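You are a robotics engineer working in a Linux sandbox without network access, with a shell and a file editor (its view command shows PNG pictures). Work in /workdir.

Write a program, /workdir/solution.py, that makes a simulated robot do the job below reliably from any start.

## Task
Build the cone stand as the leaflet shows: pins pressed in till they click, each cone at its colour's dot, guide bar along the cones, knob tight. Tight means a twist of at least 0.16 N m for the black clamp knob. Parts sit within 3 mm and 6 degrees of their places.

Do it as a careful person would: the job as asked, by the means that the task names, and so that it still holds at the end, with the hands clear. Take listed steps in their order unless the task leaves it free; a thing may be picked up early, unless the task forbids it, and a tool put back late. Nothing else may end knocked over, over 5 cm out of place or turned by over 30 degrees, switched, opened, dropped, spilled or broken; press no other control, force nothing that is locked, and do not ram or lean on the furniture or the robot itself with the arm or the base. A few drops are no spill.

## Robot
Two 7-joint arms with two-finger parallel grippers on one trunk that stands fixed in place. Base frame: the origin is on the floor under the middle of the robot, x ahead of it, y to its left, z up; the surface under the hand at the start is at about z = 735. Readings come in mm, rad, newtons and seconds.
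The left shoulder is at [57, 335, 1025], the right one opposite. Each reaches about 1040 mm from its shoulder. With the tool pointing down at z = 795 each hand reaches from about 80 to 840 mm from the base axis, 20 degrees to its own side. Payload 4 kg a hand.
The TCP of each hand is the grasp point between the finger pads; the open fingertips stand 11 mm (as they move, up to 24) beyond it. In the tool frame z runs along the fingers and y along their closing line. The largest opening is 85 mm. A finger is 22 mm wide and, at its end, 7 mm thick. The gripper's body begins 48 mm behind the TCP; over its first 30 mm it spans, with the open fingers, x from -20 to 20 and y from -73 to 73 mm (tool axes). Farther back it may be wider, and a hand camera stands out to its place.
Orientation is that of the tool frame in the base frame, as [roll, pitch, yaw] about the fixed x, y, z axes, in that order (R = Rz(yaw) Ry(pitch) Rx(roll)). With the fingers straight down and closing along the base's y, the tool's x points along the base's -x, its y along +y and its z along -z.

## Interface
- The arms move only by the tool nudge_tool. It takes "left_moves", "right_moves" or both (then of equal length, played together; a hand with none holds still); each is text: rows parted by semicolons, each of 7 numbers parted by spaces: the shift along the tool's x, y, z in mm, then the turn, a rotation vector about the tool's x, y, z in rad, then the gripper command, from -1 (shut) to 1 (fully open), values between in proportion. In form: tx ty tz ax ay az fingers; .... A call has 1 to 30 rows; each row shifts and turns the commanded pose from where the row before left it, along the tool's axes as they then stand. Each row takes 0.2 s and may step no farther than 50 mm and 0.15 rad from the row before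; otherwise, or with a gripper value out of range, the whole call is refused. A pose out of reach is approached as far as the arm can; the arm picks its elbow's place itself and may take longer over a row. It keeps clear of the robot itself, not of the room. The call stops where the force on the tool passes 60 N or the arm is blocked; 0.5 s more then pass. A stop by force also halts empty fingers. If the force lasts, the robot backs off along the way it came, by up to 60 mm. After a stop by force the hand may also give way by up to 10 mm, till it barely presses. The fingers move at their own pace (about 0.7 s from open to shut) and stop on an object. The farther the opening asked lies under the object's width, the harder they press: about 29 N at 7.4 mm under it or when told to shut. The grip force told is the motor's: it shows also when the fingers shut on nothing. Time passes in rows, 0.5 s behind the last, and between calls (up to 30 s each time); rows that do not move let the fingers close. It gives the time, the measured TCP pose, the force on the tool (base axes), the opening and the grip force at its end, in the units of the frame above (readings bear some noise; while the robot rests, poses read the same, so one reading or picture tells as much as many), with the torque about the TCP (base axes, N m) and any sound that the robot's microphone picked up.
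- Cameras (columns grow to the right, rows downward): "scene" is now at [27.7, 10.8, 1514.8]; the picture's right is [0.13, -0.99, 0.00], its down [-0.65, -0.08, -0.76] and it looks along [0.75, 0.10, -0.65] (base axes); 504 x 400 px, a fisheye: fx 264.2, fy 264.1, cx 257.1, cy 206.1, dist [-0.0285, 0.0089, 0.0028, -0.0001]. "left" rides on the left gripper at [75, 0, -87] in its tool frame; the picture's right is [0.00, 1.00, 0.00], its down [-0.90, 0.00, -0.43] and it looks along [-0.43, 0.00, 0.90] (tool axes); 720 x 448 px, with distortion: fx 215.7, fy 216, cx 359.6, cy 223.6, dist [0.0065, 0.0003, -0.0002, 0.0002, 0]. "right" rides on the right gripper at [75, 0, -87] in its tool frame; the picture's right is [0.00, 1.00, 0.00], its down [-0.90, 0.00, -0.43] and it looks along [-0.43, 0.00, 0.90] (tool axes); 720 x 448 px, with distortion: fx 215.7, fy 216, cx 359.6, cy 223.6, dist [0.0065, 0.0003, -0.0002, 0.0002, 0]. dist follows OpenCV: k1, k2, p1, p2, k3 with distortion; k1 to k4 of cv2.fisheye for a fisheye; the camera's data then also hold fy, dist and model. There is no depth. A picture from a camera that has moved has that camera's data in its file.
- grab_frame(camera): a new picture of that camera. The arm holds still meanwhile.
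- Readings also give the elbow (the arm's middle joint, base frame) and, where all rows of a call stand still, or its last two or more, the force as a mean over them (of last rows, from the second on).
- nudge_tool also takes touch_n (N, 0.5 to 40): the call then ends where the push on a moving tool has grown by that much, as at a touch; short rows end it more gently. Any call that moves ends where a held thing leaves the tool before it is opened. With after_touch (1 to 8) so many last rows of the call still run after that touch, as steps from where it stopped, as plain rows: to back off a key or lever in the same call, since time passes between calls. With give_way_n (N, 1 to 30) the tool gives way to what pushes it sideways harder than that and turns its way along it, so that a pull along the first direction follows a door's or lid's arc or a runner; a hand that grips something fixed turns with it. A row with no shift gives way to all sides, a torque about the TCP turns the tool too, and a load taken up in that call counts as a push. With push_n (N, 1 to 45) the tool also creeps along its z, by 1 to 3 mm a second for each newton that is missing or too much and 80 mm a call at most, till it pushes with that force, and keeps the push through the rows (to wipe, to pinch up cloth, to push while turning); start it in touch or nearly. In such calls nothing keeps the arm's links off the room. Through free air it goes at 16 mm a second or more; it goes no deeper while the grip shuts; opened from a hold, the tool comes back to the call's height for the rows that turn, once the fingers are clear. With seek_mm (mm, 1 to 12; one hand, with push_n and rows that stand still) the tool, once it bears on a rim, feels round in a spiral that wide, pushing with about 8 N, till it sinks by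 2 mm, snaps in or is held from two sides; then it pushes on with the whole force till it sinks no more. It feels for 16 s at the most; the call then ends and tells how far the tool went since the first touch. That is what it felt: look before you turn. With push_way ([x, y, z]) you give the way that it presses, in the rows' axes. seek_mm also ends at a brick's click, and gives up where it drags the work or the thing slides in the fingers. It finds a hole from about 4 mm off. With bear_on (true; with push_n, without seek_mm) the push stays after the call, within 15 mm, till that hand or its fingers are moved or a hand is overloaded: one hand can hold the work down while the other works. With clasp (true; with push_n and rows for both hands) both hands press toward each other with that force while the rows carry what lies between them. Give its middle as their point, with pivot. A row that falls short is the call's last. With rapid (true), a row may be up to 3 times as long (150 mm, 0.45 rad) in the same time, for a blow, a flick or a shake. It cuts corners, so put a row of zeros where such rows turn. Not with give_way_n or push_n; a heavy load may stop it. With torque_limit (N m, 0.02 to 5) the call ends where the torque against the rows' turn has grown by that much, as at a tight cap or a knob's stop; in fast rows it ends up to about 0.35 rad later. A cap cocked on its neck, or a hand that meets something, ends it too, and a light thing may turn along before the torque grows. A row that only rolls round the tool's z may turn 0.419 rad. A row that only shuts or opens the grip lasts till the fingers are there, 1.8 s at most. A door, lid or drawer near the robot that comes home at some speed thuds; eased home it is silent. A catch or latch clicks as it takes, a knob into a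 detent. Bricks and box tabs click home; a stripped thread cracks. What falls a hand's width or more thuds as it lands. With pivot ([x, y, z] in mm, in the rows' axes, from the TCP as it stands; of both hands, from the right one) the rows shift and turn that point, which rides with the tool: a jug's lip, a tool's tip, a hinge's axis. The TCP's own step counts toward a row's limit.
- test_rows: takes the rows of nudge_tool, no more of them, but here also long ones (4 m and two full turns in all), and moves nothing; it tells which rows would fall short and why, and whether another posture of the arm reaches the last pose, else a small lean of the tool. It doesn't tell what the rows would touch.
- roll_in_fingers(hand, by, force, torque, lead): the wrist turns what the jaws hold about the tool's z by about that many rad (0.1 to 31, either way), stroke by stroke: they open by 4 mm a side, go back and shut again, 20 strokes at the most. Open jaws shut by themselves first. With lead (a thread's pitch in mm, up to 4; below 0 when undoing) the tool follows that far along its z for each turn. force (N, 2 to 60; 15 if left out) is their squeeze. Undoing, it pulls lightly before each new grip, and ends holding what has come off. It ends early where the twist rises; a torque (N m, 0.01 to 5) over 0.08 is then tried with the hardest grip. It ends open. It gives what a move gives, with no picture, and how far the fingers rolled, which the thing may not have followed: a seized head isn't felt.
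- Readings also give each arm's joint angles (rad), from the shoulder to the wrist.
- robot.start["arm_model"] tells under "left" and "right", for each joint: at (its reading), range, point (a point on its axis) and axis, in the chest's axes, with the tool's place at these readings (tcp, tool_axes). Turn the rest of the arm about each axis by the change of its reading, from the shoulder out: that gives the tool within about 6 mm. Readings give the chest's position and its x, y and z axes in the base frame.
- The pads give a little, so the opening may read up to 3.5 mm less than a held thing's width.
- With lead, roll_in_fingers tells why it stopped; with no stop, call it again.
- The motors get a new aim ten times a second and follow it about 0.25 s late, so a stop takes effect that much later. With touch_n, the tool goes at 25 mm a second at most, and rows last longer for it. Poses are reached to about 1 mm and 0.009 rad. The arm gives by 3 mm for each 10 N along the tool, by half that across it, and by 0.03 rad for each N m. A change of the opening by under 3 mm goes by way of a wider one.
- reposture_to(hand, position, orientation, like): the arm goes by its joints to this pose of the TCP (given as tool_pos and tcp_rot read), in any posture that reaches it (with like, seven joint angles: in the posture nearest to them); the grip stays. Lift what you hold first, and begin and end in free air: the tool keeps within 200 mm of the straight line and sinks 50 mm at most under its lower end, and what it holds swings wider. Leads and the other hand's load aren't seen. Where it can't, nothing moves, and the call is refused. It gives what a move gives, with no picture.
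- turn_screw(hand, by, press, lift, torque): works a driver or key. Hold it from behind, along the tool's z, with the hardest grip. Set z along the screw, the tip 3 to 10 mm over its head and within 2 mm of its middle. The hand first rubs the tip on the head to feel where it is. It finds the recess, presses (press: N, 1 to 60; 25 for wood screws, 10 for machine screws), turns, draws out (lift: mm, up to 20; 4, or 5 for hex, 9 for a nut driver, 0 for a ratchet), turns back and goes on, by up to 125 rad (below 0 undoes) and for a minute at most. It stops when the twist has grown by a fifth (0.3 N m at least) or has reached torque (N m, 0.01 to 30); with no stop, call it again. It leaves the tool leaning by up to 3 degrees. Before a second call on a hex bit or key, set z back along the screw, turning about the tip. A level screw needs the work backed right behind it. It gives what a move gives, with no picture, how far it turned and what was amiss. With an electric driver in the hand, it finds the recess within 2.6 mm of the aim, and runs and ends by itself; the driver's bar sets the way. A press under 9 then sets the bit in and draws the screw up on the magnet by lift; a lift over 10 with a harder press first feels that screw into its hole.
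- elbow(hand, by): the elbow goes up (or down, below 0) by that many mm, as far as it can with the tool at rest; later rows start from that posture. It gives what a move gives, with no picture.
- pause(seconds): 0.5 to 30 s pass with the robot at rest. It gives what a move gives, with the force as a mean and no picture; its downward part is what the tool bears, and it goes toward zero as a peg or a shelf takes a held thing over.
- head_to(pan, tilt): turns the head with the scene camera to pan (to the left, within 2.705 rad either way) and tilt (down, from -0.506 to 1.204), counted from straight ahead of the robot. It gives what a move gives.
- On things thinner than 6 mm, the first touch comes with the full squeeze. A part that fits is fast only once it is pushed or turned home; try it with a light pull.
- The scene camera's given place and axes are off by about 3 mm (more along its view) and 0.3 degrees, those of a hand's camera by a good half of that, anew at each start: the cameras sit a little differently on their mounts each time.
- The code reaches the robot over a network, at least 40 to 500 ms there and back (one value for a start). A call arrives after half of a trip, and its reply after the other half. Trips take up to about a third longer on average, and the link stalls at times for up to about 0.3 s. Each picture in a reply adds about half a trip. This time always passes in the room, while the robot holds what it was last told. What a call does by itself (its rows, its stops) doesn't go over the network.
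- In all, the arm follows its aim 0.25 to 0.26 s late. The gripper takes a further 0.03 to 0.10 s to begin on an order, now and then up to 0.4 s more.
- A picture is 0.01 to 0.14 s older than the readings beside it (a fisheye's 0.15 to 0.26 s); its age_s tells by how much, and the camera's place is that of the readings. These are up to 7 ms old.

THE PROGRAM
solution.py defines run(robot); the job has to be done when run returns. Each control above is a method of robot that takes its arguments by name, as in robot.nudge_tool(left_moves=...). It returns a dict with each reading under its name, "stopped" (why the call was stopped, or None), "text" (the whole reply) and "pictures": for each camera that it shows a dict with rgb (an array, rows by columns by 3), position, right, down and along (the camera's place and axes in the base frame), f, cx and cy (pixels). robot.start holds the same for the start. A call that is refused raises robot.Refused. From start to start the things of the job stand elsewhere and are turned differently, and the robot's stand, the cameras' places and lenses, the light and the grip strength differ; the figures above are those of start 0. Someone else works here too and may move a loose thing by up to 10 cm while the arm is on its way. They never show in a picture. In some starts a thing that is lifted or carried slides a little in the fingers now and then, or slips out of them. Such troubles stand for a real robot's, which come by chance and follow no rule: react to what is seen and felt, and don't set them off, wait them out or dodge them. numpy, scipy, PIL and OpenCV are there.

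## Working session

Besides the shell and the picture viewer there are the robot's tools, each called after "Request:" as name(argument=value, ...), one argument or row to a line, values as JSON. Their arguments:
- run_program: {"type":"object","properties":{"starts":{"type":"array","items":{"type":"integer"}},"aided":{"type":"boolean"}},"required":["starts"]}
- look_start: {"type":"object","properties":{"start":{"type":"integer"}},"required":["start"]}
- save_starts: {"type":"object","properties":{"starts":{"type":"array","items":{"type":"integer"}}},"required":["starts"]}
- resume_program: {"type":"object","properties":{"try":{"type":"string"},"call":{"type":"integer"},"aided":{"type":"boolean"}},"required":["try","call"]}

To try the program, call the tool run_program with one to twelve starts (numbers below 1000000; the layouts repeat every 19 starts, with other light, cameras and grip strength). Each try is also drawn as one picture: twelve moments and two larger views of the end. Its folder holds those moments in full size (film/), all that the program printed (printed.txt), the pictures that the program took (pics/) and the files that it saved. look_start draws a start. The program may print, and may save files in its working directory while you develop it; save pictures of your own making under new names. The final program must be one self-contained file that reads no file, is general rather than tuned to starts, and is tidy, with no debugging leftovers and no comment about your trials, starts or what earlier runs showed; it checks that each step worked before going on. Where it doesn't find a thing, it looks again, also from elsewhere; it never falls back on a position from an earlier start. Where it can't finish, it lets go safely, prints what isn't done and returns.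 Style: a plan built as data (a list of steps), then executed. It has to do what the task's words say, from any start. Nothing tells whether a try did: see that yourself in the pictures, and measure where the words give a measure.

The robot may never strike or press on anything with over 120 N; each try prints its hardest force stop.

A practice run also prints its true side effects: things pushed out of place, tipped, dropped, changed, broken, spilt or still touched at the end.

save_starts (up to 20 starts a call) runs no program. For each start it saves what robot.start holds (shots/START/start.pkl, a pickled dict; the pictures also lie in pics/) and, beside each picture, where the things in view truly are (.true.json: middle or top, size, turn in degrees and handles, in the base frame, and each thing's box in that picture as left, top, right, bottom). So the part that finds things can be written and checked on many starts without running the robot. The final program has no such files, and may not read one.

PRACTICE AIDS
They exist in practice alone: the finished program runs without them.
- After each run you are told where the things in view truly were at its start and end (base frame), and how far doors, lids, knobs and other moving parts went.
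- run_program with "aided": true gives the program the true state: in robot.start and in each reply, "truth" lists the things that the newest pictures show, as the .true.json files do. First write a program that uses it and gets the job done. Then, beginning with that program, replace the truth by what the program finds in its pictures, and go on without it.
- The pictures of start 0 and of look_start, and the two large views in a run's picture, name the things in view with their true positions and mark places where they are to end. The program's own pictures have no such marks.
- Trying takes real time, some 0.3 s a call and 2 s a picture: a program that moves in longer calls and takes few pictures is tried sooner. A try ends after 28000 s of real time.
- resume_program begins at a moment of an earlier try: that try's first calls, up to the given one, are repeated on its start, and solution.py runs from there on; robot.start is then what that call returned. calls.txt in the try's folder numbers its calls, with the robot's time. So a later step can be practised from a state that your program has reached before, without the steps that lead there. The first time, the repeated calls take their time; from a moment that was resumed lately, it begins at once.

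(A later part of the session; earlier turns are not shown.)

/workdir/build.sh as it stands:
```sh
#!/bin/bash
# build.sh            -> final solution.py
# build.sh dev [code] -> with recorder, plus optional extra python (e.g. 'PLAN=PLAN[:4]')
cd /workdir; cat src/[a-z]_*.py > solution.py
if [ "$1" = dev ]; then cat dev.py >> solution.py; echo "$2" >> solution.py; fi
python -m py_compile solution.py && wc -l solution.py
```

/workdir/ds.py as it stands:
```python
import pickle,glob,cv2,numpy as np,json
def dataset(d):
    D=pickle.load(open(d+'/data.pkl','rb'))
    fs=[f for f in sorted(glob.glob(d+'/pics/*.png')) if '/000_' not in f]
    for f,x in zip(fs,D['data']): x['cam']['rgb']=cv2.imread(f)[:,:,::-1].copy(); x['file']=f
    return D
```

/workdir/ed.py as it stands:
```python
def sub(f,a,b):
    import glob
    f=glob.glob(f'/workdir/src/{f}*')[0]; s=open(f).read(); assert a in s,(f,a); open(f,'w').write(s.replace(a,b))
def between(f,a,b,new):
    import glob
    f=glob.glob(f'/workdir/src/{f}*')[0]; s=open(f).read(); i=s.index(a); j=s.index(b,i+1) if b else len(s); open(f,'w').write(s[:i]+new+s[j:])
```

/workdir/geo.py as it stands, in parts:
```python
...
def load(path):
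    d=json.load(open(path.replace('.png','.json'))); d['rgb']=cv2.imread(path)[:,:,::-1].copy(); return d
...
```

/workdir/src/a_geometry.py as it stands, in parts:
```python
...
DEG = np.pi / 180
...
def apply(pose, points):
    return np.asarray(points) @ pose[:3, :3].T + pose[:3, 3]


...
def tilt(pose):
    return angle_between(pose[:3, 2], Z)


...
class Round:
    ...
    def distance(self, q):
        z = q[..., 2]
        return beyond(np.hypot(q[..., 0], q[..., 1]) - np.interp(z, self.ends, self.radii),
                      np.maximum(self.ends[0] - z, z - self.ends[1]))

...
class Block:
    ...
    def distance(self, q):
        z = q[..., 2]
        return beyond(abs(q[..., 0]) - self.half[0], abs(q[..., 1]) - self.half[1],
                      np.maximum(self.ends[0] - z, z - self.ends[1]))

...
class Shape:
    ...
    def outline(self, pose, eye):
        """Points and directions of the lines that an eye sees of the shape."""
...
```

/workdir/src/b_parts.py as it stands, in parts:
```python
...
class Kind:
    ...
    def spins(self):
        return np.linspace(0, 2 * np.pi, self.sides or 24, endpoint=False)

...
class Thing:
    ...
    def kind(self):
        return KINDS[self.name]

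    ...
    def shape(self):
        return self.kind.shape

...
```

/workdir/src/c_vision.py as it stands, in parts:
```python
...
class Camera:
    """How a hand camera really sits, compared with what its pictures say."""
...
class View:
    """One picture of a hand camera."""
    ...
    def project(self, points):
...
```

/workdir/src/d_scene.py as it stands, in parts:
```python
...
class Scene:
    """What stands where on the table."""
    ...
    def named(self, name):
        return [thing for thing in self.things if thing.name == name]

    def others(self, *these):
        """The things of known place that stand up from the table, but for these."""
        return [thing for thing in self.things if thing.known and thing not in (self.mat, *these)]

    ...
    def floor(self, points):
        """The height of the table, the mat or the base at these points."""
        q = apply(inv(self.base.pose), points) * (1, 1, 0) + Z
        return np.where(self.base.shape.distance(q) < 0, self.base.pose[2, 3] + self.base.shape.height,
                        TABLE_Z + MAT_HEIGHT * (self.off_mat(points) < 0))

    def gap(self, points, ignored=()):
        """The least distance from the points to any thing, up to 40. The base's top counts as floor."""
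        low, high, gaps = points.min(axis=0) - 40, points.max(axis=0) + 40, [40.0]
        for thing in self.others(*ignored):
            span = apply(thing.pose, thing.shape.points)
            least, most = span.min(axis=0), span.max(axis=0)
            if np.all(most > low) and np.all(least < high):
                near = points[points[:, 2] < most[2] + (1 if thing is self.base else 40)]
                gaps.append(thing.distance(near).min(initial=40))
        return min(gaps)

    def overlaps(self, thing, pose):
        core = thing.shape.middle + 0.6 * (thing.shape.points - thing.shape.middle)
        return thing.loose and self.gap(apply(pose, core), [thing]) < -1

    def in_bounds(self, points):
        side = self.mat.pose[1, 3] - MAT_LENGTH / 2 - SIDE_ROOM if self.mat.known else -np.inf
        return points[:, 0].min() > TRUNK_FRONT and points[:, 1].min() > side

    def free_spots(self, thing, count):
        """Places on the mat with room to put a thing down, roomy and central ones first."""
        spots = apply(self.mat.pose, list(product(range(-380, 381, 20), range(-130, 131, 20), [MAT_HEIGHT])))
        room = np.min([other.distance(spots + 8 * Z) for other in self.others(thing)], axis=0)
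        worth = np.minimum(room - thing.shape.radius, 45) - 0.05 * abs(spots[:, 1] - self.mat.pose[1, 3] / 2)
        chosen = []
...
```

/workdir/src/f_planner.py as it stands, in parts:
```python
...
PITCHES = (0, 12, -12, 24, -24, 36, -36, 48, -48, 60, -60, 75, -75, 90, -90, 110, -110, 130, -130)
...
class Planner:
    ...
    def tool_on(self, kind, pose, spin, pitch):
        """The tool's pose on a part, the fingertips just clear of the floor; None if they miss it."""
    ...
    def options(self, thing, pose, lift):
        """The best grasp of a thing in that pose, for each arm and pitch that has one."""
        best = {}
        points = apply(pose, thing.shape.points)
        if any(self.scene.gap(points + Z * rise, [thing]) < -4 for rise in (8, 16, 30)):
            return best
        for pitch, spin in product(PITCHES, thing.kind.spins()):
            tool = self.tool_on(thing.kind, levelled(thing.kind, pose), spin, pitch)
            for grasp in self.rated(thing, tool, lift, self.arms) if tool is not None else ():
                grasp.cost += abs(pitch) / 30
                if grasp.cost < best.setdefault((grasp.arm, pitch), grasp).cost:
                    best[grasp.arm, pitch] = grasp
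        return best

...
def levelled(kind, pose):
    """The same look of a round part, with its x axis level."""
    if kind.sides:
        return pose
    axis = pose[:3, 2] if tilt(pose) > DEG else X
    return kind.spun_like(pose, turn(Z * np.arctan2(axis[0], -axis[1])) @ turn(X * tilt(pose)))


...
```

```bash
cd /workdir && cat > e1.py <<'E'
from ed import *
between('d_','    def gap(self','    def in_bounds','''    def gap(self, points, ignored=()):
        """The least distance from the points to any thing, up to 40. Flat, fixed things count as floor."""
        low, high, gaps = points.min(axis=0) - 40, points.max(axis=0) + 40, [40.0]
        for thing in self.others(*ignored):
            span = apply(thing.pose, thing.shape.points)
            least, most = span.min(axis=0), span.max(axis=0)
            if np.all(most > low) and np.all(least < high):
                flat = thing.name in ("base", "pad", "bar") and not thing.loose
                near = points[np.all((points > least - 40) & (points < most + (40, 40, 1 if flat else 40)), axis=1)]
                gaps.append(thing.distance(near).min(initial=40))
        return min(gaps)

    def overlaps(self, thing, pose):
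        core = apply(pose, thing.shape.middle + 0.6 * (thing.shape.points - thing.shape.middle))
        sockets = [other for other in self.things if other.name in ("base", "pin", "rack", "holder")
                   and other.name != thing.name and tilt(pose) < 10 * DEG]
        return thing.loose and self.gap(core, [thing, *sockets]) < -1

    def covering(self, thing, pose):
        """The loose things that keep a part from being lifted from that pose, or lowered to it."""
        swept = np.vstack([apply(pose, thing.shape.points) + Z * rise for rise in (8, 16, 30)])
        return [other for other in self.others(thing) if other.loose and other.distance(swept).min() < -4]

''')
sub('f_','''        points = apply(pose, thing.shape.points)
        if any(self.scene.gap(points + Z * rise, [thing]) < -4 for rise in (8, 16, 30)):
            return best
        for pitch, spin in product(PITCHES, thing.kind.spins()):
            tool = self.tool_on(thing.kind, levelled(thing.kind, pose), spin, pitch)
''','''        if self.scene.covering(thing, pose):
            return best
        pose = levelled(thing.kind, pose)
        for pitch, spin in product(PITCHES, thing.kind.spins()):
            tool = self.tool_on(thing.kind, pose, spin, pitch)
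''')
E
python e1.py && ./build.sh && (timeout 500 python t7.py 2>&1 | cut -c1-220 | head -70)
```

```text
1667 solution.py
runs/009_start20 [ 671.1 -100.6  751. ]
   green cone at its dot green cone [771.6 188.8 786.5] 11 left 2.9 1.1 1.0 tilts 14 24 
  jumps 162 45
runs/009_start22 [547.5 -23.4 751. ]
   knob onto the stud knob [ 314.1 -460.2  745.3] 13 right 0.3 0.3 0.0 tilts 13 0 
  jumps 175 55
runs/009_start23 [ 640.2 -110.3  751. ]
   green cone at its dot green cone [664.2 401.1 759.4] 94 left 9.9 6.6 2.1 tilts 58 36 
  jumps 159 54
runs/009_start24 [482.5  73.  751. ]
   insert at -55 mm insert [201.7 449.8 758. ] 0 left 3.4 1.7 1.0 tilts 24 24 
   knob onto the stud knob [ 287.2 -411.2  747.4] 23 right 0.8 0.8 0.0 tilts 23 0 
  jumps 167 60
runs/009_start26 [539.9  39.8 751. ]
   insert at +55 mm insert [286.6  23.1 756.2] 16 left 0.4 0.4 0.0 tilts 16 0 
   insert at -55 mm insert [ 287.2 -270.1  756.2] 17 left 0.5 0.5 0.0 tilts 17 0 
   red cone at its dot red cone [ 599.6 -472.6  759.4] 94 right 24.1 3.2 0.2 tilts 4 6 stage [ 456.9 -388.   768.8] [ 0.   1.  -0.1]
  TROUBLE red cone at its dot the left hand has no free way
  jumps 156 67
runs/009_start27 [539.8  39.8 751. ]
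   pad at +135 mm pad [ 410.8 -402.   747.6] 14 right 0.3 0.3 0.0 tilts 14 0 
   pad at -135 mm pad [656.1 399.7 747.4] 13 left 0.3 0.3 0.0 tilts 13 0 
  TROUBLE blue cone at its dot the left hand has no free way
  jumps 172 65
runs/009_start31 [590.4 -60.1 751. ]
   pad at -55 mm red cone [ 517.5 -564.5  768.5] 79 right 23.4 2.7 0.6 tilts 4 19 stage [440.7 272.9 768.8] [-0.7 -0.7 -0.1]
   insert at -135 mm insert [569.2 390.9 755.9] 15 left 0.3 0.3 0.0 tilts 15 0 
  TROUBLE red cone at its dot the right hand has no free way
  jumps 168 66
runs/009_start35 [589.9 -59.7 751. ]
   red cone at its dot red cone [ 599.1 -571.9  759.4] 94 right 23.9 3.2 0.1 tilts 4 6 stage [384.8 287.  768.8] [ 0.  -1.  -0.1]
  TROUBLE red cone at its dot the right hand has no free way
  TROUBLE guide bar onto the mast no bar can be reached
  jumps 157 76
```

```bash
cd /workdir && ./build.sh dev 'PLAN=PLAN[:4]'
```

```text
1737 solution.py
```

Request:
run_program(
  starts=[20,22,24,31],
  aided=true,
)

```text
start 20: the program ran to its end; ended at 330 s after 122 calls; force stops 0; side effects: none; picture: runs/010_start20/film.png
truly, at the start (base frame, mm): cone stand base middle [671.0, -101.0, 751.0], turned -101.0 degrees; grey felt pad middle [723.0, 381.0, 741.0], turned 11.0 degrees; white cone insert middle [387.0, -282.0, 756.0], turned -99.0 degrees; yellow overlock cone middle [745.0, -418.0, 789.0], turned -45.0 degrees; grey felt pad middle [417.0, 231.0, 747.0], turned -168.0 degrees; white cone insert middle [634.0, -331.0, 758.0], turned -75.0 degrees; green overlock cone middle [771.0, 189.0, 787.0], turned -57.0 degrees; grey felt pad middle [725.0, -619.0, 741.0], turned 14.0 degrees; white cone insert middle [414.0, 348.0, 752.0], turned 79.0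 degrees; red overlock cone middle [725.0, -525.0, 789.0], turned -113.0 degrees; grey felt pad middle [483.0, -241.0, 747.0], turned -177.0 degrees; white cone insert middle [677.0, 280.0, 758.0], turned 124.0 degrees; blue overlock cone middle [624.0, 163.0, 789.0], turned -116.0 degrees; black lower mast middle [465.0, -402.0, 804.0], turned -90.0 degrees; silver upper mast middle [465.0, -348.0, 806.0], turned -90.0 degrees; thread guide bar middle [540.0, -110.0, 747.0], turned -90.0 degrees
truly, at the end (base frame, mm): cone stand base middle [671.0, -101.0, 751.0], turned -101.0 degrees; grey felt pad middle [723.0, 381.0, 741.0], turned 11.0 degrees; white cone insert middle [387.0, -282.0, 756.0], turned -99.0 degrees; yellow overlock cone middle [745.0, -418.0, 789.0], turned -45.0 degrees; grey felt pad middle [417.0, 231.0, 747.0], turned -168.0 degrees; white cone insert middle [634.0, -331.0, 758.0], turned -75.0 degrees; green overlock cone middle [771.0, 189.0, 787.0], turned -57.0 degrees; grey felt pad middle [725.0, -619.0, 741.0], turned 14.0 degrees; white cone insert middle [414.0, 348.0, 752.0], turned 79.0 degrees; red overlock cone middle [725.0, -525.0, 789.0], turned -113.0 degrees; grey felt pad middle [483.0, -241.0, 747.0], turned -177.0 degrees; white cone insert middle [677.0, 280.0, 758.0], turned 124.0 degrees; blue overlock cone middle [624.0, 163.0, 789.0], turned -116.0 degrees; black lower mast middle [465.0, -402.0, 804.0], turned -90.0 degrees; silver upper mast middle [465.0, -348.0, 806.0], turned -90.0 degrees; thread guide bar middle [540.0, -110.0, 747.0], turned -90.0 degrees
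pin at +135 mm: the pin didn't go in
pin at +55 mm: the right arm fell short
pin at +55 mm: the right arm fell short
pin at +55 mm: the right arm fell short
The cone stand is built.
clock 329.6 real 654

start 22: the program ran to its end; ended at 520 s after 215 calls; force stops 0; side effects: os pin is still touched; picture: runs/010_start22/film.png
truly, at the start (base frame, mm): cone stand base middle [547.0, -23.0, 751.0], turned 94.0 degrees; grey felt pad middle [535.0, 204.0, 747.0], turned -66.0 degrees; white cone insert middle [440.0, -225.0, 758.0], turned 94.0 degrees; yellow overlock cone middle [609.0, -302.0, 789.0], turned -114.0 degrees; grey felt pad middle [325.0, 299.0, 747.0], turned 163.0 degrees; white cone insert middle [302.0, 5.0, 758.0], turned 158.0 degrees; green overlock cone middle [655.0, 476.0, 783.0], turned -75.0 degrees; grey felt pad middle [466.0, -326.0, 747.0], turned -165.0 degrees; white cone insert middle [460.0, 365.0, 758.0], turned -21.0 degrees; red overlock cone middle [598.0, -448.0, 789.0], turned -32.0 degrees; grey felt pad middle [514.0, -536.0, 741.0], turned 178.0 degrees; white cone insert middle [446.0, 296.0, 758.0], turned 92.0 degrees; blue overlock cone middle [675.0, 269.0, 786.0], turned 49.0 degrees; black lower mast middle [365.0, -302.0, 804.0], turned -90.0 degrees; silver upper mast middle [365.0, -248.0, 806.0], turned -90.0 degrees; thread guide bar middle [440.0, -10.0, 747.0], turned -90.0 degrees
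truly, at the end (base frame, mm): cone stand base middle [545.0, -20.0, 751.0], turned 94.0 degrees; grey felt pad middle [535.0, 204.0, 747.0], turned -66.0 degrees; white cone insert middle [440.0, -225.0, 758.0], turned 94.0 degrees; yellow overlock cone middle [609.0, -302.0, 789.0], turned -114.0 degrees; grey felt pad middle [325.0, 299.0, 747.0], turned 163.0 degrees; white cone insert middle [302.0, 5.0, 758.0], turned 158.0 degrees; green overlock cone middle [655.0, 476.0, 783.0], turned -75.0 degrees; grey felt pad middle [466.0, -326.0, 747.0], turned -165.0 degrees; white cone insert middle [460.0, 365.0, 758.0], turned -21.0 degrees; red overlock cone middle [598.0, -448.0, 789.0], turned -32.0 degrees; grey felt pad middle [514.0, -536.0, 741.0], turned 178.0 degrees; white cone insert middle [446.0, 296.0, 758.0], turned 92.0 degrees; blue overlock cone middle [675.0, 269.0, 786.0], turned 49.0 degrees; black lower mast middle [365.0, -302.0, 804.0], turned -90.0 degrees; silver upper mast middle [365.0, -248.0, 806.0], turned -90.0 degrees; thread guide bar middle [440.0, -10.0, 747.0], turned -90.0 degrees
pin at +135 mm: the pin didn't click
pin at +135 mm: the pin is not where it was
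pin at +135 mm: the right arm fell short
pin at +135 mm: the right arm fell short
pin at +135 mm: the right arm fell short
pin at +135 mm: the right arm fell short
Not done: pin at +135 mm; pin at +55 mm
clock 519.4 real 816

start 24: the program ran to its end; ended at 272 s after 112 calls; force stops 0; side effects: none; picture: runs/010_start24/film.png
truly, at the start (base frame, mm): cone stand base middle [482.0, 73.0, 751.0], turned 90.0 degrees; grey felt pad middle [353.0, 397.0, 747.0], turned -13.0 degrees; white cone insert middle [229.0, -48.0, 758.0], turned -4.0 degrees; yellow overlock cone middle [482.0, -155.0, 789.0], turned -173.0 degrees; grey felt pad middle [528.0, 409.0, 747.0], turned -29.0 degrees; white cone insert middle [238.0, -103.0, 758.0], turned 116.0 degrees; green overlock cone middle [434.0, 478.0, 789.0], turned -166.0 degrees; grey felt pad middle [409.0, -310.0, 747.0], turned -8.0 degrees; white cone insert middle [389.0, 323.0, 758.0], turned 151.0 degrees; red overlock cone middle [511.0, -352.0, 789.0], turned -95.0 degrees; grey felt pad middle [370.0, -235.0, 747.0], turned -90.0 degrees; white cone insert middle [202.0, 450.0, 758.0], turned 81.0 degrees; blue overlock cone middle [529.0, 298.0, 789.0], turned -14.0 degrees; black lower mast middle [265.0, -252.0, 804.0], turned -90.0 degrees; silver upper mast middle [265.0, -198.0, 806.0], turned -90.0 degrees; thread guide bar middle [340.0, 40.0, 747.0], turned -90.0 degrees
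truly, at the end (base frame, mm): cone stand base middle [480.0, 105.0, 751.0], turned 91.0 degrees; grey felt pad middle [353.0, 397.0, 747.0], turned -13.0 degrees; white cone insert middle [229.0, -48.0, 758.0], turned -4.0 degrees; yellow overlock cone middle [482.0, -155.0, 789.0], turned -173.0 degrees; grey felt pad middle [528.0, 409.0, 747.0], turned -29.0 degrees; white cone insert middle [238.0, -103.0, 758.0], turned 116.0 degrees; green overlock cone middle [434.0, 478.0, 789.0], turned -166.0 degrees; grey felt pad middle [409.0, -310.0, 747.0], turned -8.0 degrees; white cone insert middle [389.0, 323.0, 758.0], turned 151.0 degrees; red overlock cone middle [511.0, -352.0, 789.0], turned -95.0 degrees; grey felt pad middle [370.0, -235.0, 747.0], turned -90.0 degrees; white cone insert middle [202.0, 450.0, 758.0], turned 81.0 degrees; blue overlock cone middle [460.0, 428.0, 765.0], turned 151.0 degrees; black lower mast middle [265.0, -252.0, 804.0], turned -90.0 degrees; silver upper mast middle [265.0, -198.0, 806.0], turned -90.0 degrees; thread guide bar middle [340.0, 40.0, 747.0], turned -90.0 degrees
pin at +135 mm: the pin doesn't sit in its place
pin at +135 mm: the pin is not to be seen between the fingers
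pin at +135 mm: the pin is not to be seen between the fingers
pin at +135 mm: the base is not where it was
pin at +135 mm: the pin didn't click
pin at +135 mm: the pin is not where it was
Not done: pin at +135 mm; pin at +55 mm
clock 271.6 real 546

start 31: the program ran to its end; ended at 339 s after 129 calls; force stops 0; side effects: os pin is still touched; picture: runs/010_start31/film.png
truly, at the start (base frame, mm): cone stand base middle [590.0, -60.0, 751.0], turned -90.0 degrees; grey felt pad middle [403.0, 268.0, 747.0], turned -19.0 degrees; white cone insert middle [677.0, -89.0, 758.0], turned 158.0 degrees; yellow overlock cone middle [726.0, -389.0, 786.0], turned -125.0 degrees; grey felt pad middle [684.0, 154.0, 747.0], turned -9.0 degrees; white cone insert middle [389.0, -203.0, 758.0], turned 107.0 degrees; green overlock cone middle [642.0, 333.0, 789.0], turned -178.0 degrees; grey felt pad middle [500.0, -591.0, 741.0], turned -82.0 degrees; white cone insert middle [569.0, 391.0, 756.0], turned -147.0 degrees; red overlock cone middle [517.0, -564.0, 770.0], turned -2.0 degrees; grey felt pad middle [552.0, -336.0, 747.0], turned -126.0 degrees; white cone insert middle [371.0, 349.0, 758.0], turned 160.0 degrees; blue overlock cone middle [574.0, 212.0, 789.0], turned -102.0 degrees; black lower mast middle [415.0, -352.0, 804.0], turned -90.0 degrees; silver upper mast middle [415.0, -298.0, 806.0], turned -90.0 degrees; thread guide bar middle [490.0, -60.0, 747.0], turned -90.0 degrees
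truly, at the end (base frame, mm): cone stand base middle [590.0, -60.0, 751.0], turned -90.0 degrees; grey felt pad middle [403.0, 268.0, 747.0], turned -19.0 degrees; white cone insert middle [677.0, -89.0, 758.0], turned 158.0 degrees; yellow overlock cone middle [726.0, -389.0, 786.0], turned -125.0 degrees; grey felt pad middle [684.0, 154.0, 747.0], turned -9.0 degrees; white cone insert middle [389.0, -203.0, 758.0], turned 107.0 degrees; green overlock cone middle [642.0, 333.0, 789.0], turned -178.0 degrees; grey felt pad middle [500.0, -591.0, 741.0], turned -82.0 degrees; white cone insert middle [569.0, 391.0, 756.0], turned -147.0 degrees; red overlock cone middle [517.0, -564.0, 770.0], turned -2.0 degrees; grey felt pad middle [552.0, -336.0, 747.0], turned -126.0 degrees; white cone insert middle [371.0, 349.0, 758.0], turned 160.0 degrees; blue overlock cone middle [574.0, 212.0, 789.0], turned -102.0 degrees; black lower mast middle [415.0, -352.0, 804.0], turned -90.0 degrees; silver upper mast middle [415.0, -298.0, 806.0], turned -90.0 degrees; thread guide bar middle [490.0, -60.0, 747.0], turned -90.0 degrees
pin at +135 mm: the pin didn't go in
pin at +135 mm: the right arm fell short
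pin at +135 mm: the pin is not where it was
pin at +135 mm: the pin is not to be seen between the fingers
pin at +135 mm: the pin is not to be seen between the fingers
pin at +135 mm: the pin is not to be seen between the fingers
Not done: pin at +135 mm; pin at +55 mm
clock 338.5 real 654
```

```bash
cd /workdir && cut -c1-190 runs/010_start20/log.txt
```

```text
== find the base call 0 clock 0 real 0
   1 +8.3 l repost e[-0.1  0.4 -0.4] dj0.13 j7=0.0 @[ 356.9  335.4 1034.6] F[0.  0.3 0.5] w85.2/0.0 
   2 +3.5 r repost e[-0.5  0.5 -0.4] dj0.04 j7=2.3 @[ 429.5   80.5 1044.6] F[ 0.3  1.  -0.7] w85.2/0.0 
   3 look right
   4 +3.1 r repost e[-0.5 -0.7  0.8] dj0.05 j7=2.7 @[ 429.5 -150.7 1045.8] F[ 0.2 -0.5  0.5] w85.2/0.2 
   5 look right
  find base True [ 669.9 -102.   751. ] t0.0 h-101.1 ERR [-1.1 -1.   0. ] t0 h-101.0 0.78
  find mat True [ 564.2 -111.8  738. ] t0.0 h89.7 0.78
== find the parts call 5 clock 14.9 real 31
   6 +7.3 l repost e[-0.2  0.4  0.4] dj0.10 j7=0.1 @[ 346.4  358.6 1035.4] F[-0.9  0.   1. ] w85.2/0.1 
   7 +8.9 r repost e[ 0.3 -0.3  0.3] dj0.02 j7=-0.0 @[ 477.4 -316.2 1022.8] F[-0.5  0.3  0.5] w85.2/0.1 
   8 +9.3 r repost e[-0.2  0.4  0. ] dj0.04 j7=-2.8 @[ 524.  -481.4 1000. ] F[-0.5  0.2  0.4] w85.2/0.0 
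   9 look right
   10 +3.4 r repost e[0.1 0.4 0.2] dj0.05 j7=-2.9 @[ 664.3 -491.4 1000.2] F[0.3 0.3 0.7] w85.2/0.0 
   11 look right
   12 +17.8 r repost e[-0.6 -0.2  0. ] dj0.07 j7=2.7 @[ 653.6 -222.  1000. ] F[ 0.3 -0.3 -0.1] w85.2/0.0 
   13 look right
   14 +3.4 r repost e[-0.1 -0.4 -0.1] dj0.04 j7=2.7 @[ 524.1 -242.2  999.9] F[-0.1  0.1 -0.4] w85.2/0.0 
   15 look right
   16 +3.5 r repost e[-0.2  0.6 -0.1] dj0.07 j7=2.8 @[ 669.7 -121.4  904.9] F[ 0.5 -0.1 -0.5] w85.2/0.0 
   17 look right
   18 +6.2 r repost e[ 0.1 -0.2  0.2] dj0.02 j7=1.2 @[ 670.  -122.2  905.2] F[ 0.1  0.1 -0.3] w85.2/0.0 
   19 look right
   20 +6.2 r repost e[-0.  -0.5  0.1] dj0.03 j7=-0.3 @[ 669.9 -122.5  905.1] F[ 0.2  0.  -0.4] w85.2/0.0 
   21 look right
  calibrate [ 671.3 -100.6  751. ] t0.0 h-101.1 ERR [0.3 0.4 0. ] t0 h-101.0 [-0.2  0.7  1.9]
   22 +3.8 r repost e[-0.3 -0.1 -0.1] dj0.03 j7=-0.1 @[ 528.3 -275.4  948.2] F[-0.7  0.7  1. ] w85.2/0.1 
   23 +2.3 r repost e[-0.3 -0.6  0.3] dj0.03 j7=0.3 @[ 387.  -429.1  992. ] F[-0.2  0.7  0.3] w85.2/0.1 
   24 +3.1 r repost e[-0.1 -0.4  0.2] dj0.19 j7=1.0 @[ 245.8 -582.2 1035.2] F[-0.5  0.  -0.2] w85.2/0.1 
   25 +8.6 l repost e[-0.4 -0.1 -0.5] dj0.06 j7=2.7 @[523.8 258.1 999.5] F[ 0.3  0.4 -0.6] w85.2/0.0 
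   26 look left
   27 +3.4 l repost e[ 0.1  0.6 -0.8] dj0.06 j7=2.8 @[664.3 268.8 999.2] F[1.  0.5 0. ] w85.2/0.2 
   28 look left
   29 +3.6 l repost e[-0.   1.3  0. ] dj0.09 j7=2.6 @[ 635.9    9.8 1000. ] F[ 0.  -0.3  0.2] w85.2/0.0 
   30 look left
   31 +3.4 l repost e[-0.2  0.7  0.5] dj0.05 j7=2.5 @[ 524.    18.9 1000.5] F[ 0.  -0.1  0.4] w85.2/0.1 
   32 look left
   33 +4.2 l repost e[ 0.  -0.4  0. ] dj0.07 j7=2.5 @[634.9 -56.4 905. ] F[0.3 0.  0.1] w85.2/0.1 
   34 look left
   35 +6.3 l repost e[ 0.  -0.1 -0.3] dj0.06 j7=1.0 @[634.9 -56.1 904.7] F[ 0.5  0.7 -0.2] w85.2/0.1 
   36 look left
   37 +6.4 l repost e[-0.2  0.6  0.5] dj0.07 j7=-0.6 @[634.7 -55.4 905.5] F[-0.3 -0.2  0.1] w85.2/0.2 
   38 look left
  calibrate [ 671.4 -101.1  751. ] t0.0 h-101.1 ERR [ 0.4 -0.1  0. ] t0 h-101.0 [ 1.3  1.3 -1.5]
  find leaflet True [891.2 -99.4 867.6] t30.0 h-94.4 0.58
  find rack True [460.4 -14.9 751. ] t0.0 h90.0 0.70
  find holder True [ 465.4 -374.8  752. ] t0.0 h89.9 0.56
  find bar True [ 540.4 -109.5  747. ] t0.0 h90.0 ERR [0.4 0.5 0. ] t0 h-90.0 0.91
  find red cone True [ 725.7 -525.2  789. ] t0.0 ERR [ 0.7 -0.2  0. ] t0 0.74
  find yellow cone True [ 745.7 -418.   789. ] t0.0 ERR [0.7 0.  0. ] t0 0.76
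  find green cone True [771.5 188.4 786.7] t11.4 ERR [ 0.5 -0.6 -0.3] t11 0.63
  find blue cone True [624.3 163.5 789. ] t0.0 ERR [0.3 0.5 0. ] t0 0.78
  find pad True [723.7 381.  741. ] t0.0 ERR [0.7 0.  0. ] t0 0.90
  find pad True [417.4 231.2 747. ] t0.0 ERR [0.4 0.2 0. ] t0 0.85
  find pad True [ 483.4 -240.2  747. ] t0.0 ERR [0.4 0.8 0. ] t0 0.84
  find pad True [ 724.4 -619.2  741. ] t0.0 ERR [-0.6 -0.2  0. ] t0 0.84
  find insert True [ 634.1 -330.9  758. ] t0.0 ERR [0.1 0.1 0. ] t0 0.88
  find insert True [677.7 280.9 758. ] t0.0 ERR [0.7 0.9 0. ] t0 0.79
  find insert True [ 387.4 -281.8  756.8] t17.1 ERR [0.4 0.2 0.8] t17 0.83
  find insert True [415.  348.4 752. ] t0.0 ERR [1.  0.4 0. ] t0 0.58
  find knob True [ 476.9 -565.7  743.7] t0.0 0.72
== pin at +135 mm call 38 clock 126.0 real 287
  first_move pin [460.4 -83.9 786. ] 0.1 right z[ -0.  -0. -10.] x[ 5.   8.7 -0. ]
  first_move pin [460.4 -37.9 786. ] 0.1 right z[ -0.  -0. -10.] x[ 5.   8.7 -0. ]
  first_move pin [460.4   8.1 786. ] 0.0 right z[ -0.  -0. -10.] x[ 5.   8.7 -0. ]
  first_move pin [460.5  54.1 786. ] 0.0 right z[ -0.  -0. -10.] x[ 5.   8.7 -0. ]
  first_move pin [460.4 -83.9 786. ] 0.1 right z[ -0.  -0. -10.] x[ 5.   8.7 -0. ]
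   39 +32.6 r rows2 [0. 0. 0.] g26  @[ 246.1 -581.9 1035. ] F[-0.3  0.5  0. ] w25.8/0.0 
   40 +3.9 l repost e[0.3 0.1 0.6] dj0.03 j7=-0.4 @[491.  151.2 970.6] F[ 0.6  0.  -0.6] w85.2/0.1 
   41 +2.7 l repost e[-0.1  0.2  0.6] dj0.10 j7=0.1 @[ 346.5  358.4 1035.6] F[ 0.4 -0.2 -0.1] w85.2/0.1 
   42 +2.4 r repost e[ 0.3 -0.1  0.1] dj0.13 j7=0.7 @[ 317.7 -415.9  986.3] F[-0.4 -0.9 -0.2] w25.8/0.0 
   43 +2.9 r repost e[-0.1  0.7 -0.1] dj0.04 j7=0.5 @[ 388.8 -249.2  937.3] F[-0.1  0.7  0.2] w25.8/0.0 
   44 +2.1 r repost e[ 0.2  0.1 -0.2] dj0.02 j7=0.5 @[460.6 -83.8 888.4] F[-0.4  0.6 -0.1] w25.8/0.1 
   45 +1.3 r repost e[ 0.   0.  -0.2] dj0.01 j7=0.5 @[460.4 -83.9 869. ] F[0.5 0.5 0.2] w25.8/0.1 
   46 look right
  confirm pin True [460.4 -83.6 786. ] t0.0 0.67
  first_move pin [460.4 -83.6 786. ] 0.1 right z[ -0.  -0. -10.] x[ 5.   8.7 -0. ]
   47 +2.8 r repost e[ 0.1 -0.2  0. ] dj0.00 j7=0.5 @[460.5 -83.8 869.2] F[ 0.5 -0.5  0.2] w25.8/0.1 
   48 +3.5 r rows13 [ 0.  0. 52.] g26 touch_n=4.5 @[460.4 -83.1 817.4] F[-0.2  0.3  0.6] w25.8/0.0 
   49 look right
  confirm pin True [460.3 -84.  786. ] t0.0 0.56
   50 +2.2 r rows2 [0. 0. 0.] g0  @[460.5 -83.  817.9] F[-0.4 -0.2  0. ] w12.0/38.0 
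   51 +1.9 r rows5 [  0.   0. -52.] g0  @[460.3 -83.6 869.2] F[-0.1  1.2 -1.2] w12.0/37.7 
   52 +1.8 r repost e[-0.   0.2  0.5] dj0.01 j7=0.5 @[460.4 -83.4 933.9] F[0.1 0.3 0.2] w12.0/38.3 
   53 +2.4 r repost e[ 0.1  0.2 -0.4] dj0.02 j7=0.9 @[ 645.9 -232.7  933. ] F[ 0.3 -0.6 -0.2] w12.0/37.3 
   54 +2.0 r repost e[-0.3  0.2 -0.1] dj0.02 j7=0.9 @[ 645.5 -232.7  837.3] F[0.4 0.5 0.4] w12.0/37.4 
   55 look right
  held_pose pin d[ 1.3  0.  -0.3] 2.3 0.46 [ 646.4 -231.7  805.8] t2.4
  confirm_base True [ 671.3 -100.9  751. ] t0.0 h-101.2 ERR [0.3 0.1 0. ] t0 h-101.0 0.91
   56 +2.0 r repost e[ 0.1 -0.7  0.1] dj0.04 j7=0.9 @[ 645.3 -234.   837.2] F[ 0.3  0.6 -0.3] w12.0/37.4 
   57 +1.8 r rows7 [ 1.  0. 25.] g0 touch_n=4.5 @[ 645.6 -232.5  829.6] F[-0.1 -0.1  0.6] w12.0/37.6 stopped in row 4 (right hand): the force on the tool changed
   58 +17.5 r rows6 [0. 0. 0.] g0 push_n=9 seek_mm=4 @[ 645.  -231.8  828.2] F[-1.5  4.8  9.5] w11.5/37.7  the right tool went since the first touch: [-0.4, 1.1, -1.5]
   59 +1.2 r repost e[ 0.1 -0.7 -0.1] dj0.00 j7=0.8 @[ 645.1 -232.5  828.1] F[-0.8  0.8  0. ] w11.5/38.0 
!! pin at +135 mm: the pin didn't go in
   60 +1.2 r rows1 [-1.4  0.9 -8.9] g0  @[ 645.2 -233.9  837.7] F[-0.1  0.   1.2] w11.5/38.0 
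   61 +1.1 r repost e[0.2 0.2 0.6] dj0.02 j7=0.9 @[ 645.4 -233.1  837.7] F[-0.3  0.1  0.5] w11.5/37.2 
   62 look right
  held_pose pin d[ 0.4 -0.1  4.6] 12.4 0.40 [ 643.4 -236.8  801.8] t12.3
  confirm_base True [ 671.3 -101.   751. ] t0.0 h-101.1 ERR [0.3 0.  0. ] t0 h-101.0 0.92
   63 +2.7 r repost e[ 0.1 -0.   0.5] dj0.02 j7=0.9 @[ 645.3 -233.3  937.8] F[ 0.   0.  -1.5] w11.5/37.5 
   64 +3.2 r repost e[-0.1 -0.  -0.1] dj0.02 j7=0.1 @[ 641.5 -234.5  937.2] F[-0.3  0.1 -0.6] w11.5/38.2 
   65 +1.8 r repost e[-0.4  0.2 -0.5] dj0.02 j7=0.1 @[ 641.2 -234.3  840.8] F[-0.2 -1.2  0.1] w11.5/37.8 
   66 look right
  held_pose pin d[-0.1  0.1 -5.8] 5.3 0.40 [ 645.8 -233.1  812.1] t5.5
  confirm_base True [ 671.2 -100.2  751. ] t0.0 h-101.1 ERR [0.2 0.8 0. ] t0 h-101.0 0.92
   67 +2.3 r repost e[0.1 0.3 0. ] dj0.17 j7=0.1 @[ 643.7 -232.8  835.8] F[ 1.  -0.7 -0.2] w11.5/37.9 
   68 look right
  held_pose pin d[-0.   0.1 -0. ] 0.0 0.24 [ 645.7 -232.7  805.9] t0.1
  confirm_base True [ 671.4 -100.5  751. ] t0.0 h-101.1 ERR [0.4 0.5 0. ] t0 h-101.0 0.92
   69 +1.9 r repost e[-0.1  0.4  0.2] dj0.00 j7=0.1 @[ 643.7 -232.9  836. ] F[ 0.2  0.4 -0.4] w11.5/38.1 
   70 +2.2 r rows7 [-2.1  0.  24.9] g0 touch_n=4.5 @[ 644.5 -233.4  822. ] F[-0.3 -0.5 -0.3] w11.5/38.3 stopped in row 6 (right hand): the force on the tool changed
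   71 +3.1 r rows11 [-1.4 -0.  16.1] g0 touch_n=24 @[ 644.6 -233.4  816.3] F[-4.1 -1.6 14.4] w11.5/37.9  heard: snap
   72 +1.2 r repost e[ 0.   0.  -0.1] dj0.00 j7=0.1 @[ 644.6 -233.4  816.4] F[ 0.5 -0.8  0.1] w11.5/38.3 
   73 +1.5 r rows2 [0. 0. 0.] g26  @[ 644.7 -233.4  816.4] F[-0.2  0.2 -0.8] w26.6/0.1 
   74 +1.5 r rows2 [  0.9  -0.3 -19.3] g26  @[ 643.7 -232.7  835.6] F[ 0.5 -1.  -0.1] w26.6/0.2 
   75 +1.3 r repost e[0.1 0.2 0.2] dj0.02 j7=0.1 @[ 644.7 -233.2  868.7] F[-0.2  0.1  0.2] w26.6/0.1 
   76 look right
  confirm_base True [ 671.3 -100.5  751. ] t0.0 h-101.1 ERR [0.3 0.5 0. ] t0 h-101.0 0.93
  confirm_seated pin True [ 645.2 -233.3  784. ] t0.0 0.49 off [-0.2 -0.3  0. ]
== pin at +55 mm call 76 clock 238.0 real 480
  first_move pin [460.4 -37.9 786. ] 0.0 right z[ -0.  -0. -10.] x[ 5.   8.7 -0. ]
  first_move pin [460.4   8.1 786. ] 0.0 right z[ -0.  -0. -10.] x[ 5.   8.7 -0. ]
  first_move pin [460.5  54.1 786. ] 0.0 right z[ -0.  -0. -10.] x[ 5.   8.7 -0. ]
  first_move pin [460.4 -37.9 786. ] 0.0 right z[ -0.  -0. -10.] x[ 5.   8.7 -0. ]
   77 +5.8 r repost e[-0.2  0.   0.2] dj0.02 j7=0.1 @[ 644.4 -233.4  889.7] F[-0.2 -0.9  0.5] w26.6/0.0 
   78 +2.4 r repost e[0.3 0.1 0.2] dj0.02 j7=0.4 @[460.7 -37.8 888.8] F[-0.6  0.3  0. ] w26.6/0.1 
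   79 +1.4 r repost e[ 0.1 -0.1  0.1] dj0.02 j7=0.4 @[460.5 -38.  869.3] F[0.3 0.1 0.8] w26.6/0.1 
   80 look right
  confirm pin True [460.2 -38.  786. ] t0.0 0.63
  first_move pin [460.2 -38.  786. ] 0.0 right z[ -0.  -0. -10.] x[ 5.   8.7 -0. ]
   81 +2.7 r repost e[0.3 0.  0.1] dj0.00 j7=0.4 @[460.5 -38.  869.3] F[-1.1  0.2  0.7] w26.6/0.1 
   82 +3.6 r rows13 [ 0.  0. 52.] g26 touch_n=4.5 @[460.6 -37.8 817.3] F[-1.1  0.8  1. ] w26.6/0.1 
   83 look right
  confirm pin True [460. -38. 786.] t0.0 0.64
   84 +2.4 r rows2 [0. 0. 0.] g0  @[460.7 -37.7 817.5] F[-0.7 -0.4  0.8] w11.9/38.0 
   85 +1.9 r rows5 [  0.   0. -52.] g0  @[459.5 -36.9 869.4] F[ 0.1 -0.7 -0.1] w11.9/37.3 
   86 +1.6 r repost e[0.3 0.  0.2] dj0.04 j7=0.4 @[460.5 -38.  933.5] F[-0.2 -0.1  0.7] w11.9/37.5 
   87 +2.7 r repost e[-0.1 -0.3  0.5] dj0.03 j7=0.8 @[ 660.9 -154.4  933.8] F[ 0.2 -0.4 -0.4] w11.9/37.6 
   88 +1.8 r repost e[ 0.2 -0.  -0.6] dj0.03 j7=0.7 @[ 661.2 -154.1  836.7] F[-0.4 -0.1 -0.6] w11.9/38.2 
   89 look right
  held_pose pin d[ 0.1 -0.3  0.5] 2.5 0.52 [ 661.3 -153.4  805.1] t2.7
  confirm_base True [ 671.2 -100.9  751. ] t0.0 h-101.1 ERR [0.2 0.1 0. ] t0 h-101.0 0.93
   90 +2.1 r repost e[ 0.2 -0.5  0.5] dj0.07 j7=0.7 @[ 661.5 -154.6  838.3] F[-0.3 -0.4  0.5] w11.9/37.7 
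   91 +1.8 r rows7 [ 1.2  0.  25. ] g0 touch_n=4.5 @[ 660.9 -153.9  829.5] F[-0.4 -0.9  1. ] w11.9/37.8 stopped in row 4 (right hand): the force on the tool changed
   92 +11.1 r rows6 [0. 0. 0.] g0 push_n=9 seek_mm=4 @[ 664.1 -151.   822.6] F[-0.1  0.8  0.4] w11.6/37.7 stopped in row 6 (right hand): it sank and bears again, or i the right tool went sin
   93 +1.2 r repost e[0. 0. 0.] dj0.00 j7=0.7 @[ 664.1 -151.   822.6] F[-0.4 -0.4  0. ] w11.6/38.2 
   94 +2.9 r rows10 [ 0.4  0.3 14.8] g0 touch_n=24 @[ 665.3 -150.   820.8] F[-4.5 -0.4 18.4] w11.6/37.7 
!! pin at +55 mm: the right arm fell short
   95 +1.3 r rows2 [ -6.   -1.7 -16.8] g0  @[ 661.  -155.   821.4] F[ 3.7  2.4 -4.6] w11.6/38.4 
   96 +1.2 r repost e[-0.7  0.  -0.8] dj0.03 j7=0.7 @[ 660.6 -154.1  837. ] F[ 0.3 -0.3 -0.3] w11.6/37.8 
   97 look right
  held_pose pin d[-2.   0.4  0.6] 3.5 0.44 [ 660.4 -155.8  805.4] t3.7
  confirm_base True [ 671.4 -100.9  751. ] t0.0 h-101.1 ERR [0.4 0.1 0. ] t0 h-101.0 0.92
   98 +2.3 r repost e[-0.5  0.4  0.4] dj0.10 j7=0.7 @[ 662.  -151.1  838.5] F[ 0.4 -0.2 -0.9] w11.6/37.9 
   99 look right
  held_pose pin d[-1.   0.1  1. ] 0.4 0.43 [ 660.2 -156.1  805.3] t0.4
  confirm_base True [ 671.4 -100.9  751. ] t0.0 h-101.1 ERR [0.4 0.1 0. ] t0 h-101.0 0.92
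   100 +2.0 r repost e[-0.4 -0.2 -0.6] dj0.01 j7=0.7 @[ 662.6 -150.8  838.4] F[0.6 0.1 0. ] w11.6/37.2 
   101 +2.3 r rows7 [ 2.6  0.  24.9] g0 touch_n=4.5 @[ 663.  -150.3  822.5] F[-0.2 -0.5 -3.6] w11.6/37.2 stopped in row 7 (right hand): the force on the tool changed
   102 +3.0 r rows10 [ 1.4  0.  13.4] g0 touch_n=24 @[ 663.3 -150.4  820.1] F[-2.9  0.1 11.7] w11.6/37.9 
!! pin at +55 mm: the right arm fell short
   103 +1.5 r rows2 [ -2.2  -0.2 -18.8] g0  @[ 662.7 -150.7  830. ] F[-0.1  0.2 -0.9] w11.6/38.3 
   104 +1.3 r repost e[-0.1  0.1  0.2] dj0.02 j7=0.7 @[ 662.9 -150.5  839.2] F[0.  0.2 0.9] w11.6/37.4 
   105 look right
  held_pose pin d[-0. -0. -0.] 0.0 0.36 [ 660.8 -155.1  806. ] t0.1
  confirm_base True [ 670.9 -100.9  751. ] t0.0 h-101.3 ERR [-0.1  0.1  0. ] t0 h-101.0 0.92
   106 +2.0 r repost e[0.4 0.1 0. ] dj0.00 j7=0.7 @[ 662.8 -150.5  839. ] F[-0.2  0.4  0.2] w11.6/37.7 
   107 +2.1 r rows7 [ 2.6  0.  24.9] g0 touch_n=4.5 @[ 662.2 -150.5  822. ] F[ 0.7 -0.4 -3.1] w11.6/37.4 stopped in row 6 (right hand): the force on the tool changed
   108 +2.7 r rows9 [ 1.3 -0.  13. ] g0 touch_n=24 @[ 662.9 -150.   820.7] F[-4.1 -0.7 10. ] w11.6/37.8 
!! pin at +55 mm: the right arm fell short
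   109 +1.5 r rows2 [ -2.6  -0.2 -18.1] g0  @[ 660.8 -150.5  830.2] F[-0.2  0.6 -0.5] w11.6/38.1 
   110 +1.2 r repost e[ 0.2 -0.  -0.7] dj0.02 j7=0.7 @[ 662.6 -150.6  838.3] F[ 0.1  0.2 -0.5] w11.6/38.0 
   111 look right
  held_pose pin d[ 0.1 -0.1 -0. ] 0.0 0.41 [ 660.4 -154.8  805.5] t0.1
  confirm_base True [ 670.9 -100.9  751. ] t0.0 h-101.3 ERR [-0.1  0.1  0. ] t0 h-101.0 0.92
   112 +2.8 r rows7 [ 2.6  0.  24.9] g0 touch_n=4.5 @[ 662.3 -150.6  826.5] F[-1.2  0.9 -0.2] w11.6/37.8 stopped in row 5 (right hand): the force on the tool changed
   113 +3.3 r rows12 [ 1.8 -0.  17.4] g0 touch_n=24 @[ 662.3 -150.5  816.7] F[-4.1 -1.7 13.2] w11.6/38.0  heard: snap
   114 +1.2 r repost e[-0.1 -0.1 -0.2] dj0.01 j7=0.7 @[ 662.2 -150.6  816.7] F[ 0.7 -0.6  0.6] w11.6/37.5 
   115 +1.7 r rows2 [0. 0. 0.] g26  @[ 662.2 -150.6  816.7] F[ 0.  -0.6  0.4] w26.3/0.0 
   116 +1.4 r rows2 [ -2.5   0.2 -22. ] g26  @[ 662.9 -150.3  839.2] F[-0.3  0.1 -0.2] w26.3/0.1 
   117 +1.4 r repost e[-0.5 -0.3  0.4] dj0.04 j7=0.7 @[ 661.8 -150.8  869.3] F[-0.4 -0.1 -0.1] w26.3/0.0 
   118 look right
  confirm_base True [ 670.9 -100.7  751. ] t0.0 h-101.3 ERR [-0.1  0.3  0. ] t0 h-101.0 0.93
  confirm_seated pin True [ 660.6 -154.   784. ] t0.0 0.59 off [0.6 0.6 0. ]
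   119 +2.0 r repost e[ 0.6  0.1 -0.1] dj0.03 j7=0.7 @[ 662.9 -150.4  889.6] F[-0.1 -0.1 -0.5] w26.3/0.0 
   120 +3.0 r repost e[ 0.2 -0.1 -0. ] dj0.02 j7=0.6 @[ 523.7 -294.4  938.1] F[0.6 0.3 0.4] w26.3/0.1 
   121 +2.3 r repost e[-0.5 -0.3  0.2] dj0.03 j7=0.7 @[ 384.2 -438.3  986.8] F[-0.2 -0.3 -0.8] w26.3/0.0 
   122 +2.7 r repost e[-0.2  0.   0.1] dj0.15 j7=0.9 @[ 245.7 -581.8 1035.1] F[-0.1  0.1  0.6] w26.3/0.0 
!! The cone stand is built.
!! clock 329.6 real 654
```

```bash
cd /workdir && ls runs/010_start20 runs/010_start20/pics | head -60; cat t1.py | head -40; cat > rp.py <<'E'
# replay helper: load a run's looks with the state at that time
import pickle,glob,json,sys,time
exec(''.join(open(f).read() for f in sorted(glob.glob('/workdir/src/[a-z]_*.py'))))
np.set_printoptions(precision=1,suppress=True,linewidth=200)
class Run:
    def __init__(s,d):
        s.d=d=d if d.startswith('runs') else 'runs/'+d; s.recs=[]; f=open(d+'/rec.pkl','rb')
        while True:
            try: s.recs.append(pickle.load(f))
            except Exception: break
        s.looks={r['n']:r for r in s.recs if 'hand' in r}
        files=sorted(x for x in glob.glob(d+'/pics/*.png') if '/000_' not in x)
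        s.files=dict(zip(sorted(s.looks),files)); s.cache={}
    def rgb(s,n): return cv2.imread(s.files[n])[...,::-1]
    def view(s,n,err=None):
        r=s.looks[n]; i=('right','left').index(r['hand']); a=r['arms'][i]
        c=Camera.__new__(Camera); c.offset=a['offset']; c.error=s.recs[-1]['arms'][i]['error']
        if n not in s.cache: s.cache[n]=View(dict(r['cam'],rgb=s.rgb(n)),c,min(a['width'],85)); s.cache[n].n=n
        return s.cache[n]
    def state(s,n,step=False):
        r=s.looks[n] if not step else [x for x in s.recs if 'step' in x and x['n']==n][0]; sc=Scene()
        for t,(p,k,st,seat,vs) in zip(sc.things,r['things']): t.pose,t.known,t.stocked,t.seat=p,k,st,seat; t.vn=[v for v in vs if v in s.files]
        a=r['arms'][('right','left').index(r.get('hand','right'))]; held=None
        if a['held'] is not None and not step: held=sc.things[a['held']]; held.pose=s.view(n).tool@a['grip']
        return sc,held
def overlay(v,items,box=None,scale=4,pad=25):
    cols=[(0,255,0),(255,0,255),(0,255,255),(255,128,0)]
    P=[v.project(v.outline(sh,p)[0]) for sh,p in items]
    if box is None:
        A=np.vstack([v.project(apply(p,sh.points)) for sh,p in items]); box=(*np.maximum(A.min(0)-pad,0).astype(int),*np.minimum(A.max(0)+pad,(720,448)).astype(int))
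    x0,y0,x1,y1=box; im=cv2.resize(v.rgb[y0:y1,x0:x1,::-1],None,fx=scale,fy=scale,interpolation=cv2.INTER_CUBIC)
    for px,c in zip(P,cols):
        for p in px: cv2.circle(im,tuple(np.rint((p-(x0,y0)+.5)*scale-.5).astype(int).tolist()),1,c,-1)
    return im
def grid(ims,cols,out='tmp/o.png'):
    h=max(i.shape[0] for i in ims); w=max(i.shape[1] for i in ims); rows=-(-len(ims)//cols); G=np.zeros((rows*h,cols*w,3),np.uint8)
    for k,i in enumerate(ims): G[k//cols*h:k//cols*h+i.shape[0],k%cols*w:k%cols*w+i.shape[1]]=i
    cv2.imwrite(out,G)
E
cat > a.py <<'E'
from rp import *
R=Run('010_start20'); ims=[]
for n in (46,49,55,62,89,97):
    sc,h=R.state(n); v=R.view(n); t=h or min(sc.named('pin'),key=lambda t:norm(t.middle-v.tool[:3,3]))
    ims.append(overlay(v,[(t.shape,t.pose)],(300,190,420,340),4))
grid(ims,3)
E
python a.py
```

```text
runs/010_start20:
calls.txt
film
film.png
log.txt
pics
printed.txt
rec.pkl
solution.py

runs/010_start20/pics:
000_left.json
000_left.png
000_right.json
000_right.png
000_scene.json
000_scene.png
004_right.json
004_right.png
007_right.json
007_right.png
014_right.json
014_right.png
016_right.json
016_right.png
019_right.json
019_right.png
021_right.json
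021_right.png
024_right.json
024_right.png
027_right.json
027_right.png
030_right.json
030_right.png
037_left.json
037_left.png
039_left.json
039_left.png
042_left.json
042_left.png
044_left.json
044_left.png
047_left.json
047_left.png
050_left.json
050_left.png
053_left.json
053_left.png
063_right.json
063_right.png
067_right.json
067_right.png
074_right.json
074_right.png
082_right.json
082_right.png
087_right.json
087_right.png
089_right.json
import time,sys
exec(''.join(open(f'src/{n}.py').read() for n in ['a_geometry','b_parts','c_vision']))
from ds import *
np.set_printoptions(precision=2,suppress=True,linewidth=200)
def getviews(d):
    D=dataset(d); cams={h:Camera(json.load(open(f'{d}/pics/000_{h}.json')),np.array(D['start'][h+'_tool_pos'])) for h in('left','right')}
    V=[]
    for x in D['data']:
        v=View(x['cam'],cams[x['hand']],85); v.tag=x['tag']; v.hand=x['hand']; V.append(v)
    return D,cams,V
def draw(v,things,s=2,box=None):
    im=v.rgb.copy(); im[v.clear==0]=im[v.clear==0]//2+np.uint8([0,0,70])
    im=cv2.resize(im,None,fx=s,fy=s,interpolation=cv2.INTER_CUBIC)
    for t in things:
        p,w,_=v.outline(t.shape,t.pose,[o for o in things if o is not t and o.name not in('mat',)])
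        if len(p):
            for u in (v.project(p)+.5)*s-.5: cv2.circle(im,(int(u[0]*8),int(u[1]*8)),7,(0,255,255),-1,cv2.LINE_AA,3)
    if box: im=im[int(box[1]*s):int(box[3]*s),int(box[0]*s):int(box[2]*s)]
    return im[:,:,::-1]
if __name__=='__main__':
  for d in sorted(glob.glob('runs/009*')):
    D,cams,V=getviews(d); S=[v for v in V if v.tag=='survey']; t0=time.time()
    s=Search(S,(150,-700),(900,700),3)
    k=KINDS['base']; out=[]
    for p in s.by_outline(k.shape,resting(k,0,741),4,lambda g:1):
        for q in (p,p@turn(Z*np.pi)):
            vs=best_views(S,k.shape,q); q=fit(k.shape,q,vs,SLIDING); out.append((match(k.shape,q,vs),q))
    out.sort(key=lambda x:-x[0]); p=out[0][1]
    tb=[t for t in D['truth'] if 'base' in t['name']][0]
    print(d,np.array([o[0] for o in out[:4]]),p[:3,3],heading(p)/DEG,tb['centre'],tb['yaw'],time.time()-t0)
    for h in cams:
        vs=[v for v in V if v.hand==h and v.tag!='close'][2:]
        q=calibrate(cams[h],k.shape,p,vs,()); print('   ',h,q[:3,3],round(heading(q)/DEG,2),cams[h].offset,cams[h].error[:3,3],turn_vector(cams[h].error)/DEG,np.array([match(k.shape,q,[v]) for v in vs]),np.array([norm(fit(k.shape,q,[v],SLIDING,reaches=(2,1))[:2,3]-q[:2,3]) for v in vs]))
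```

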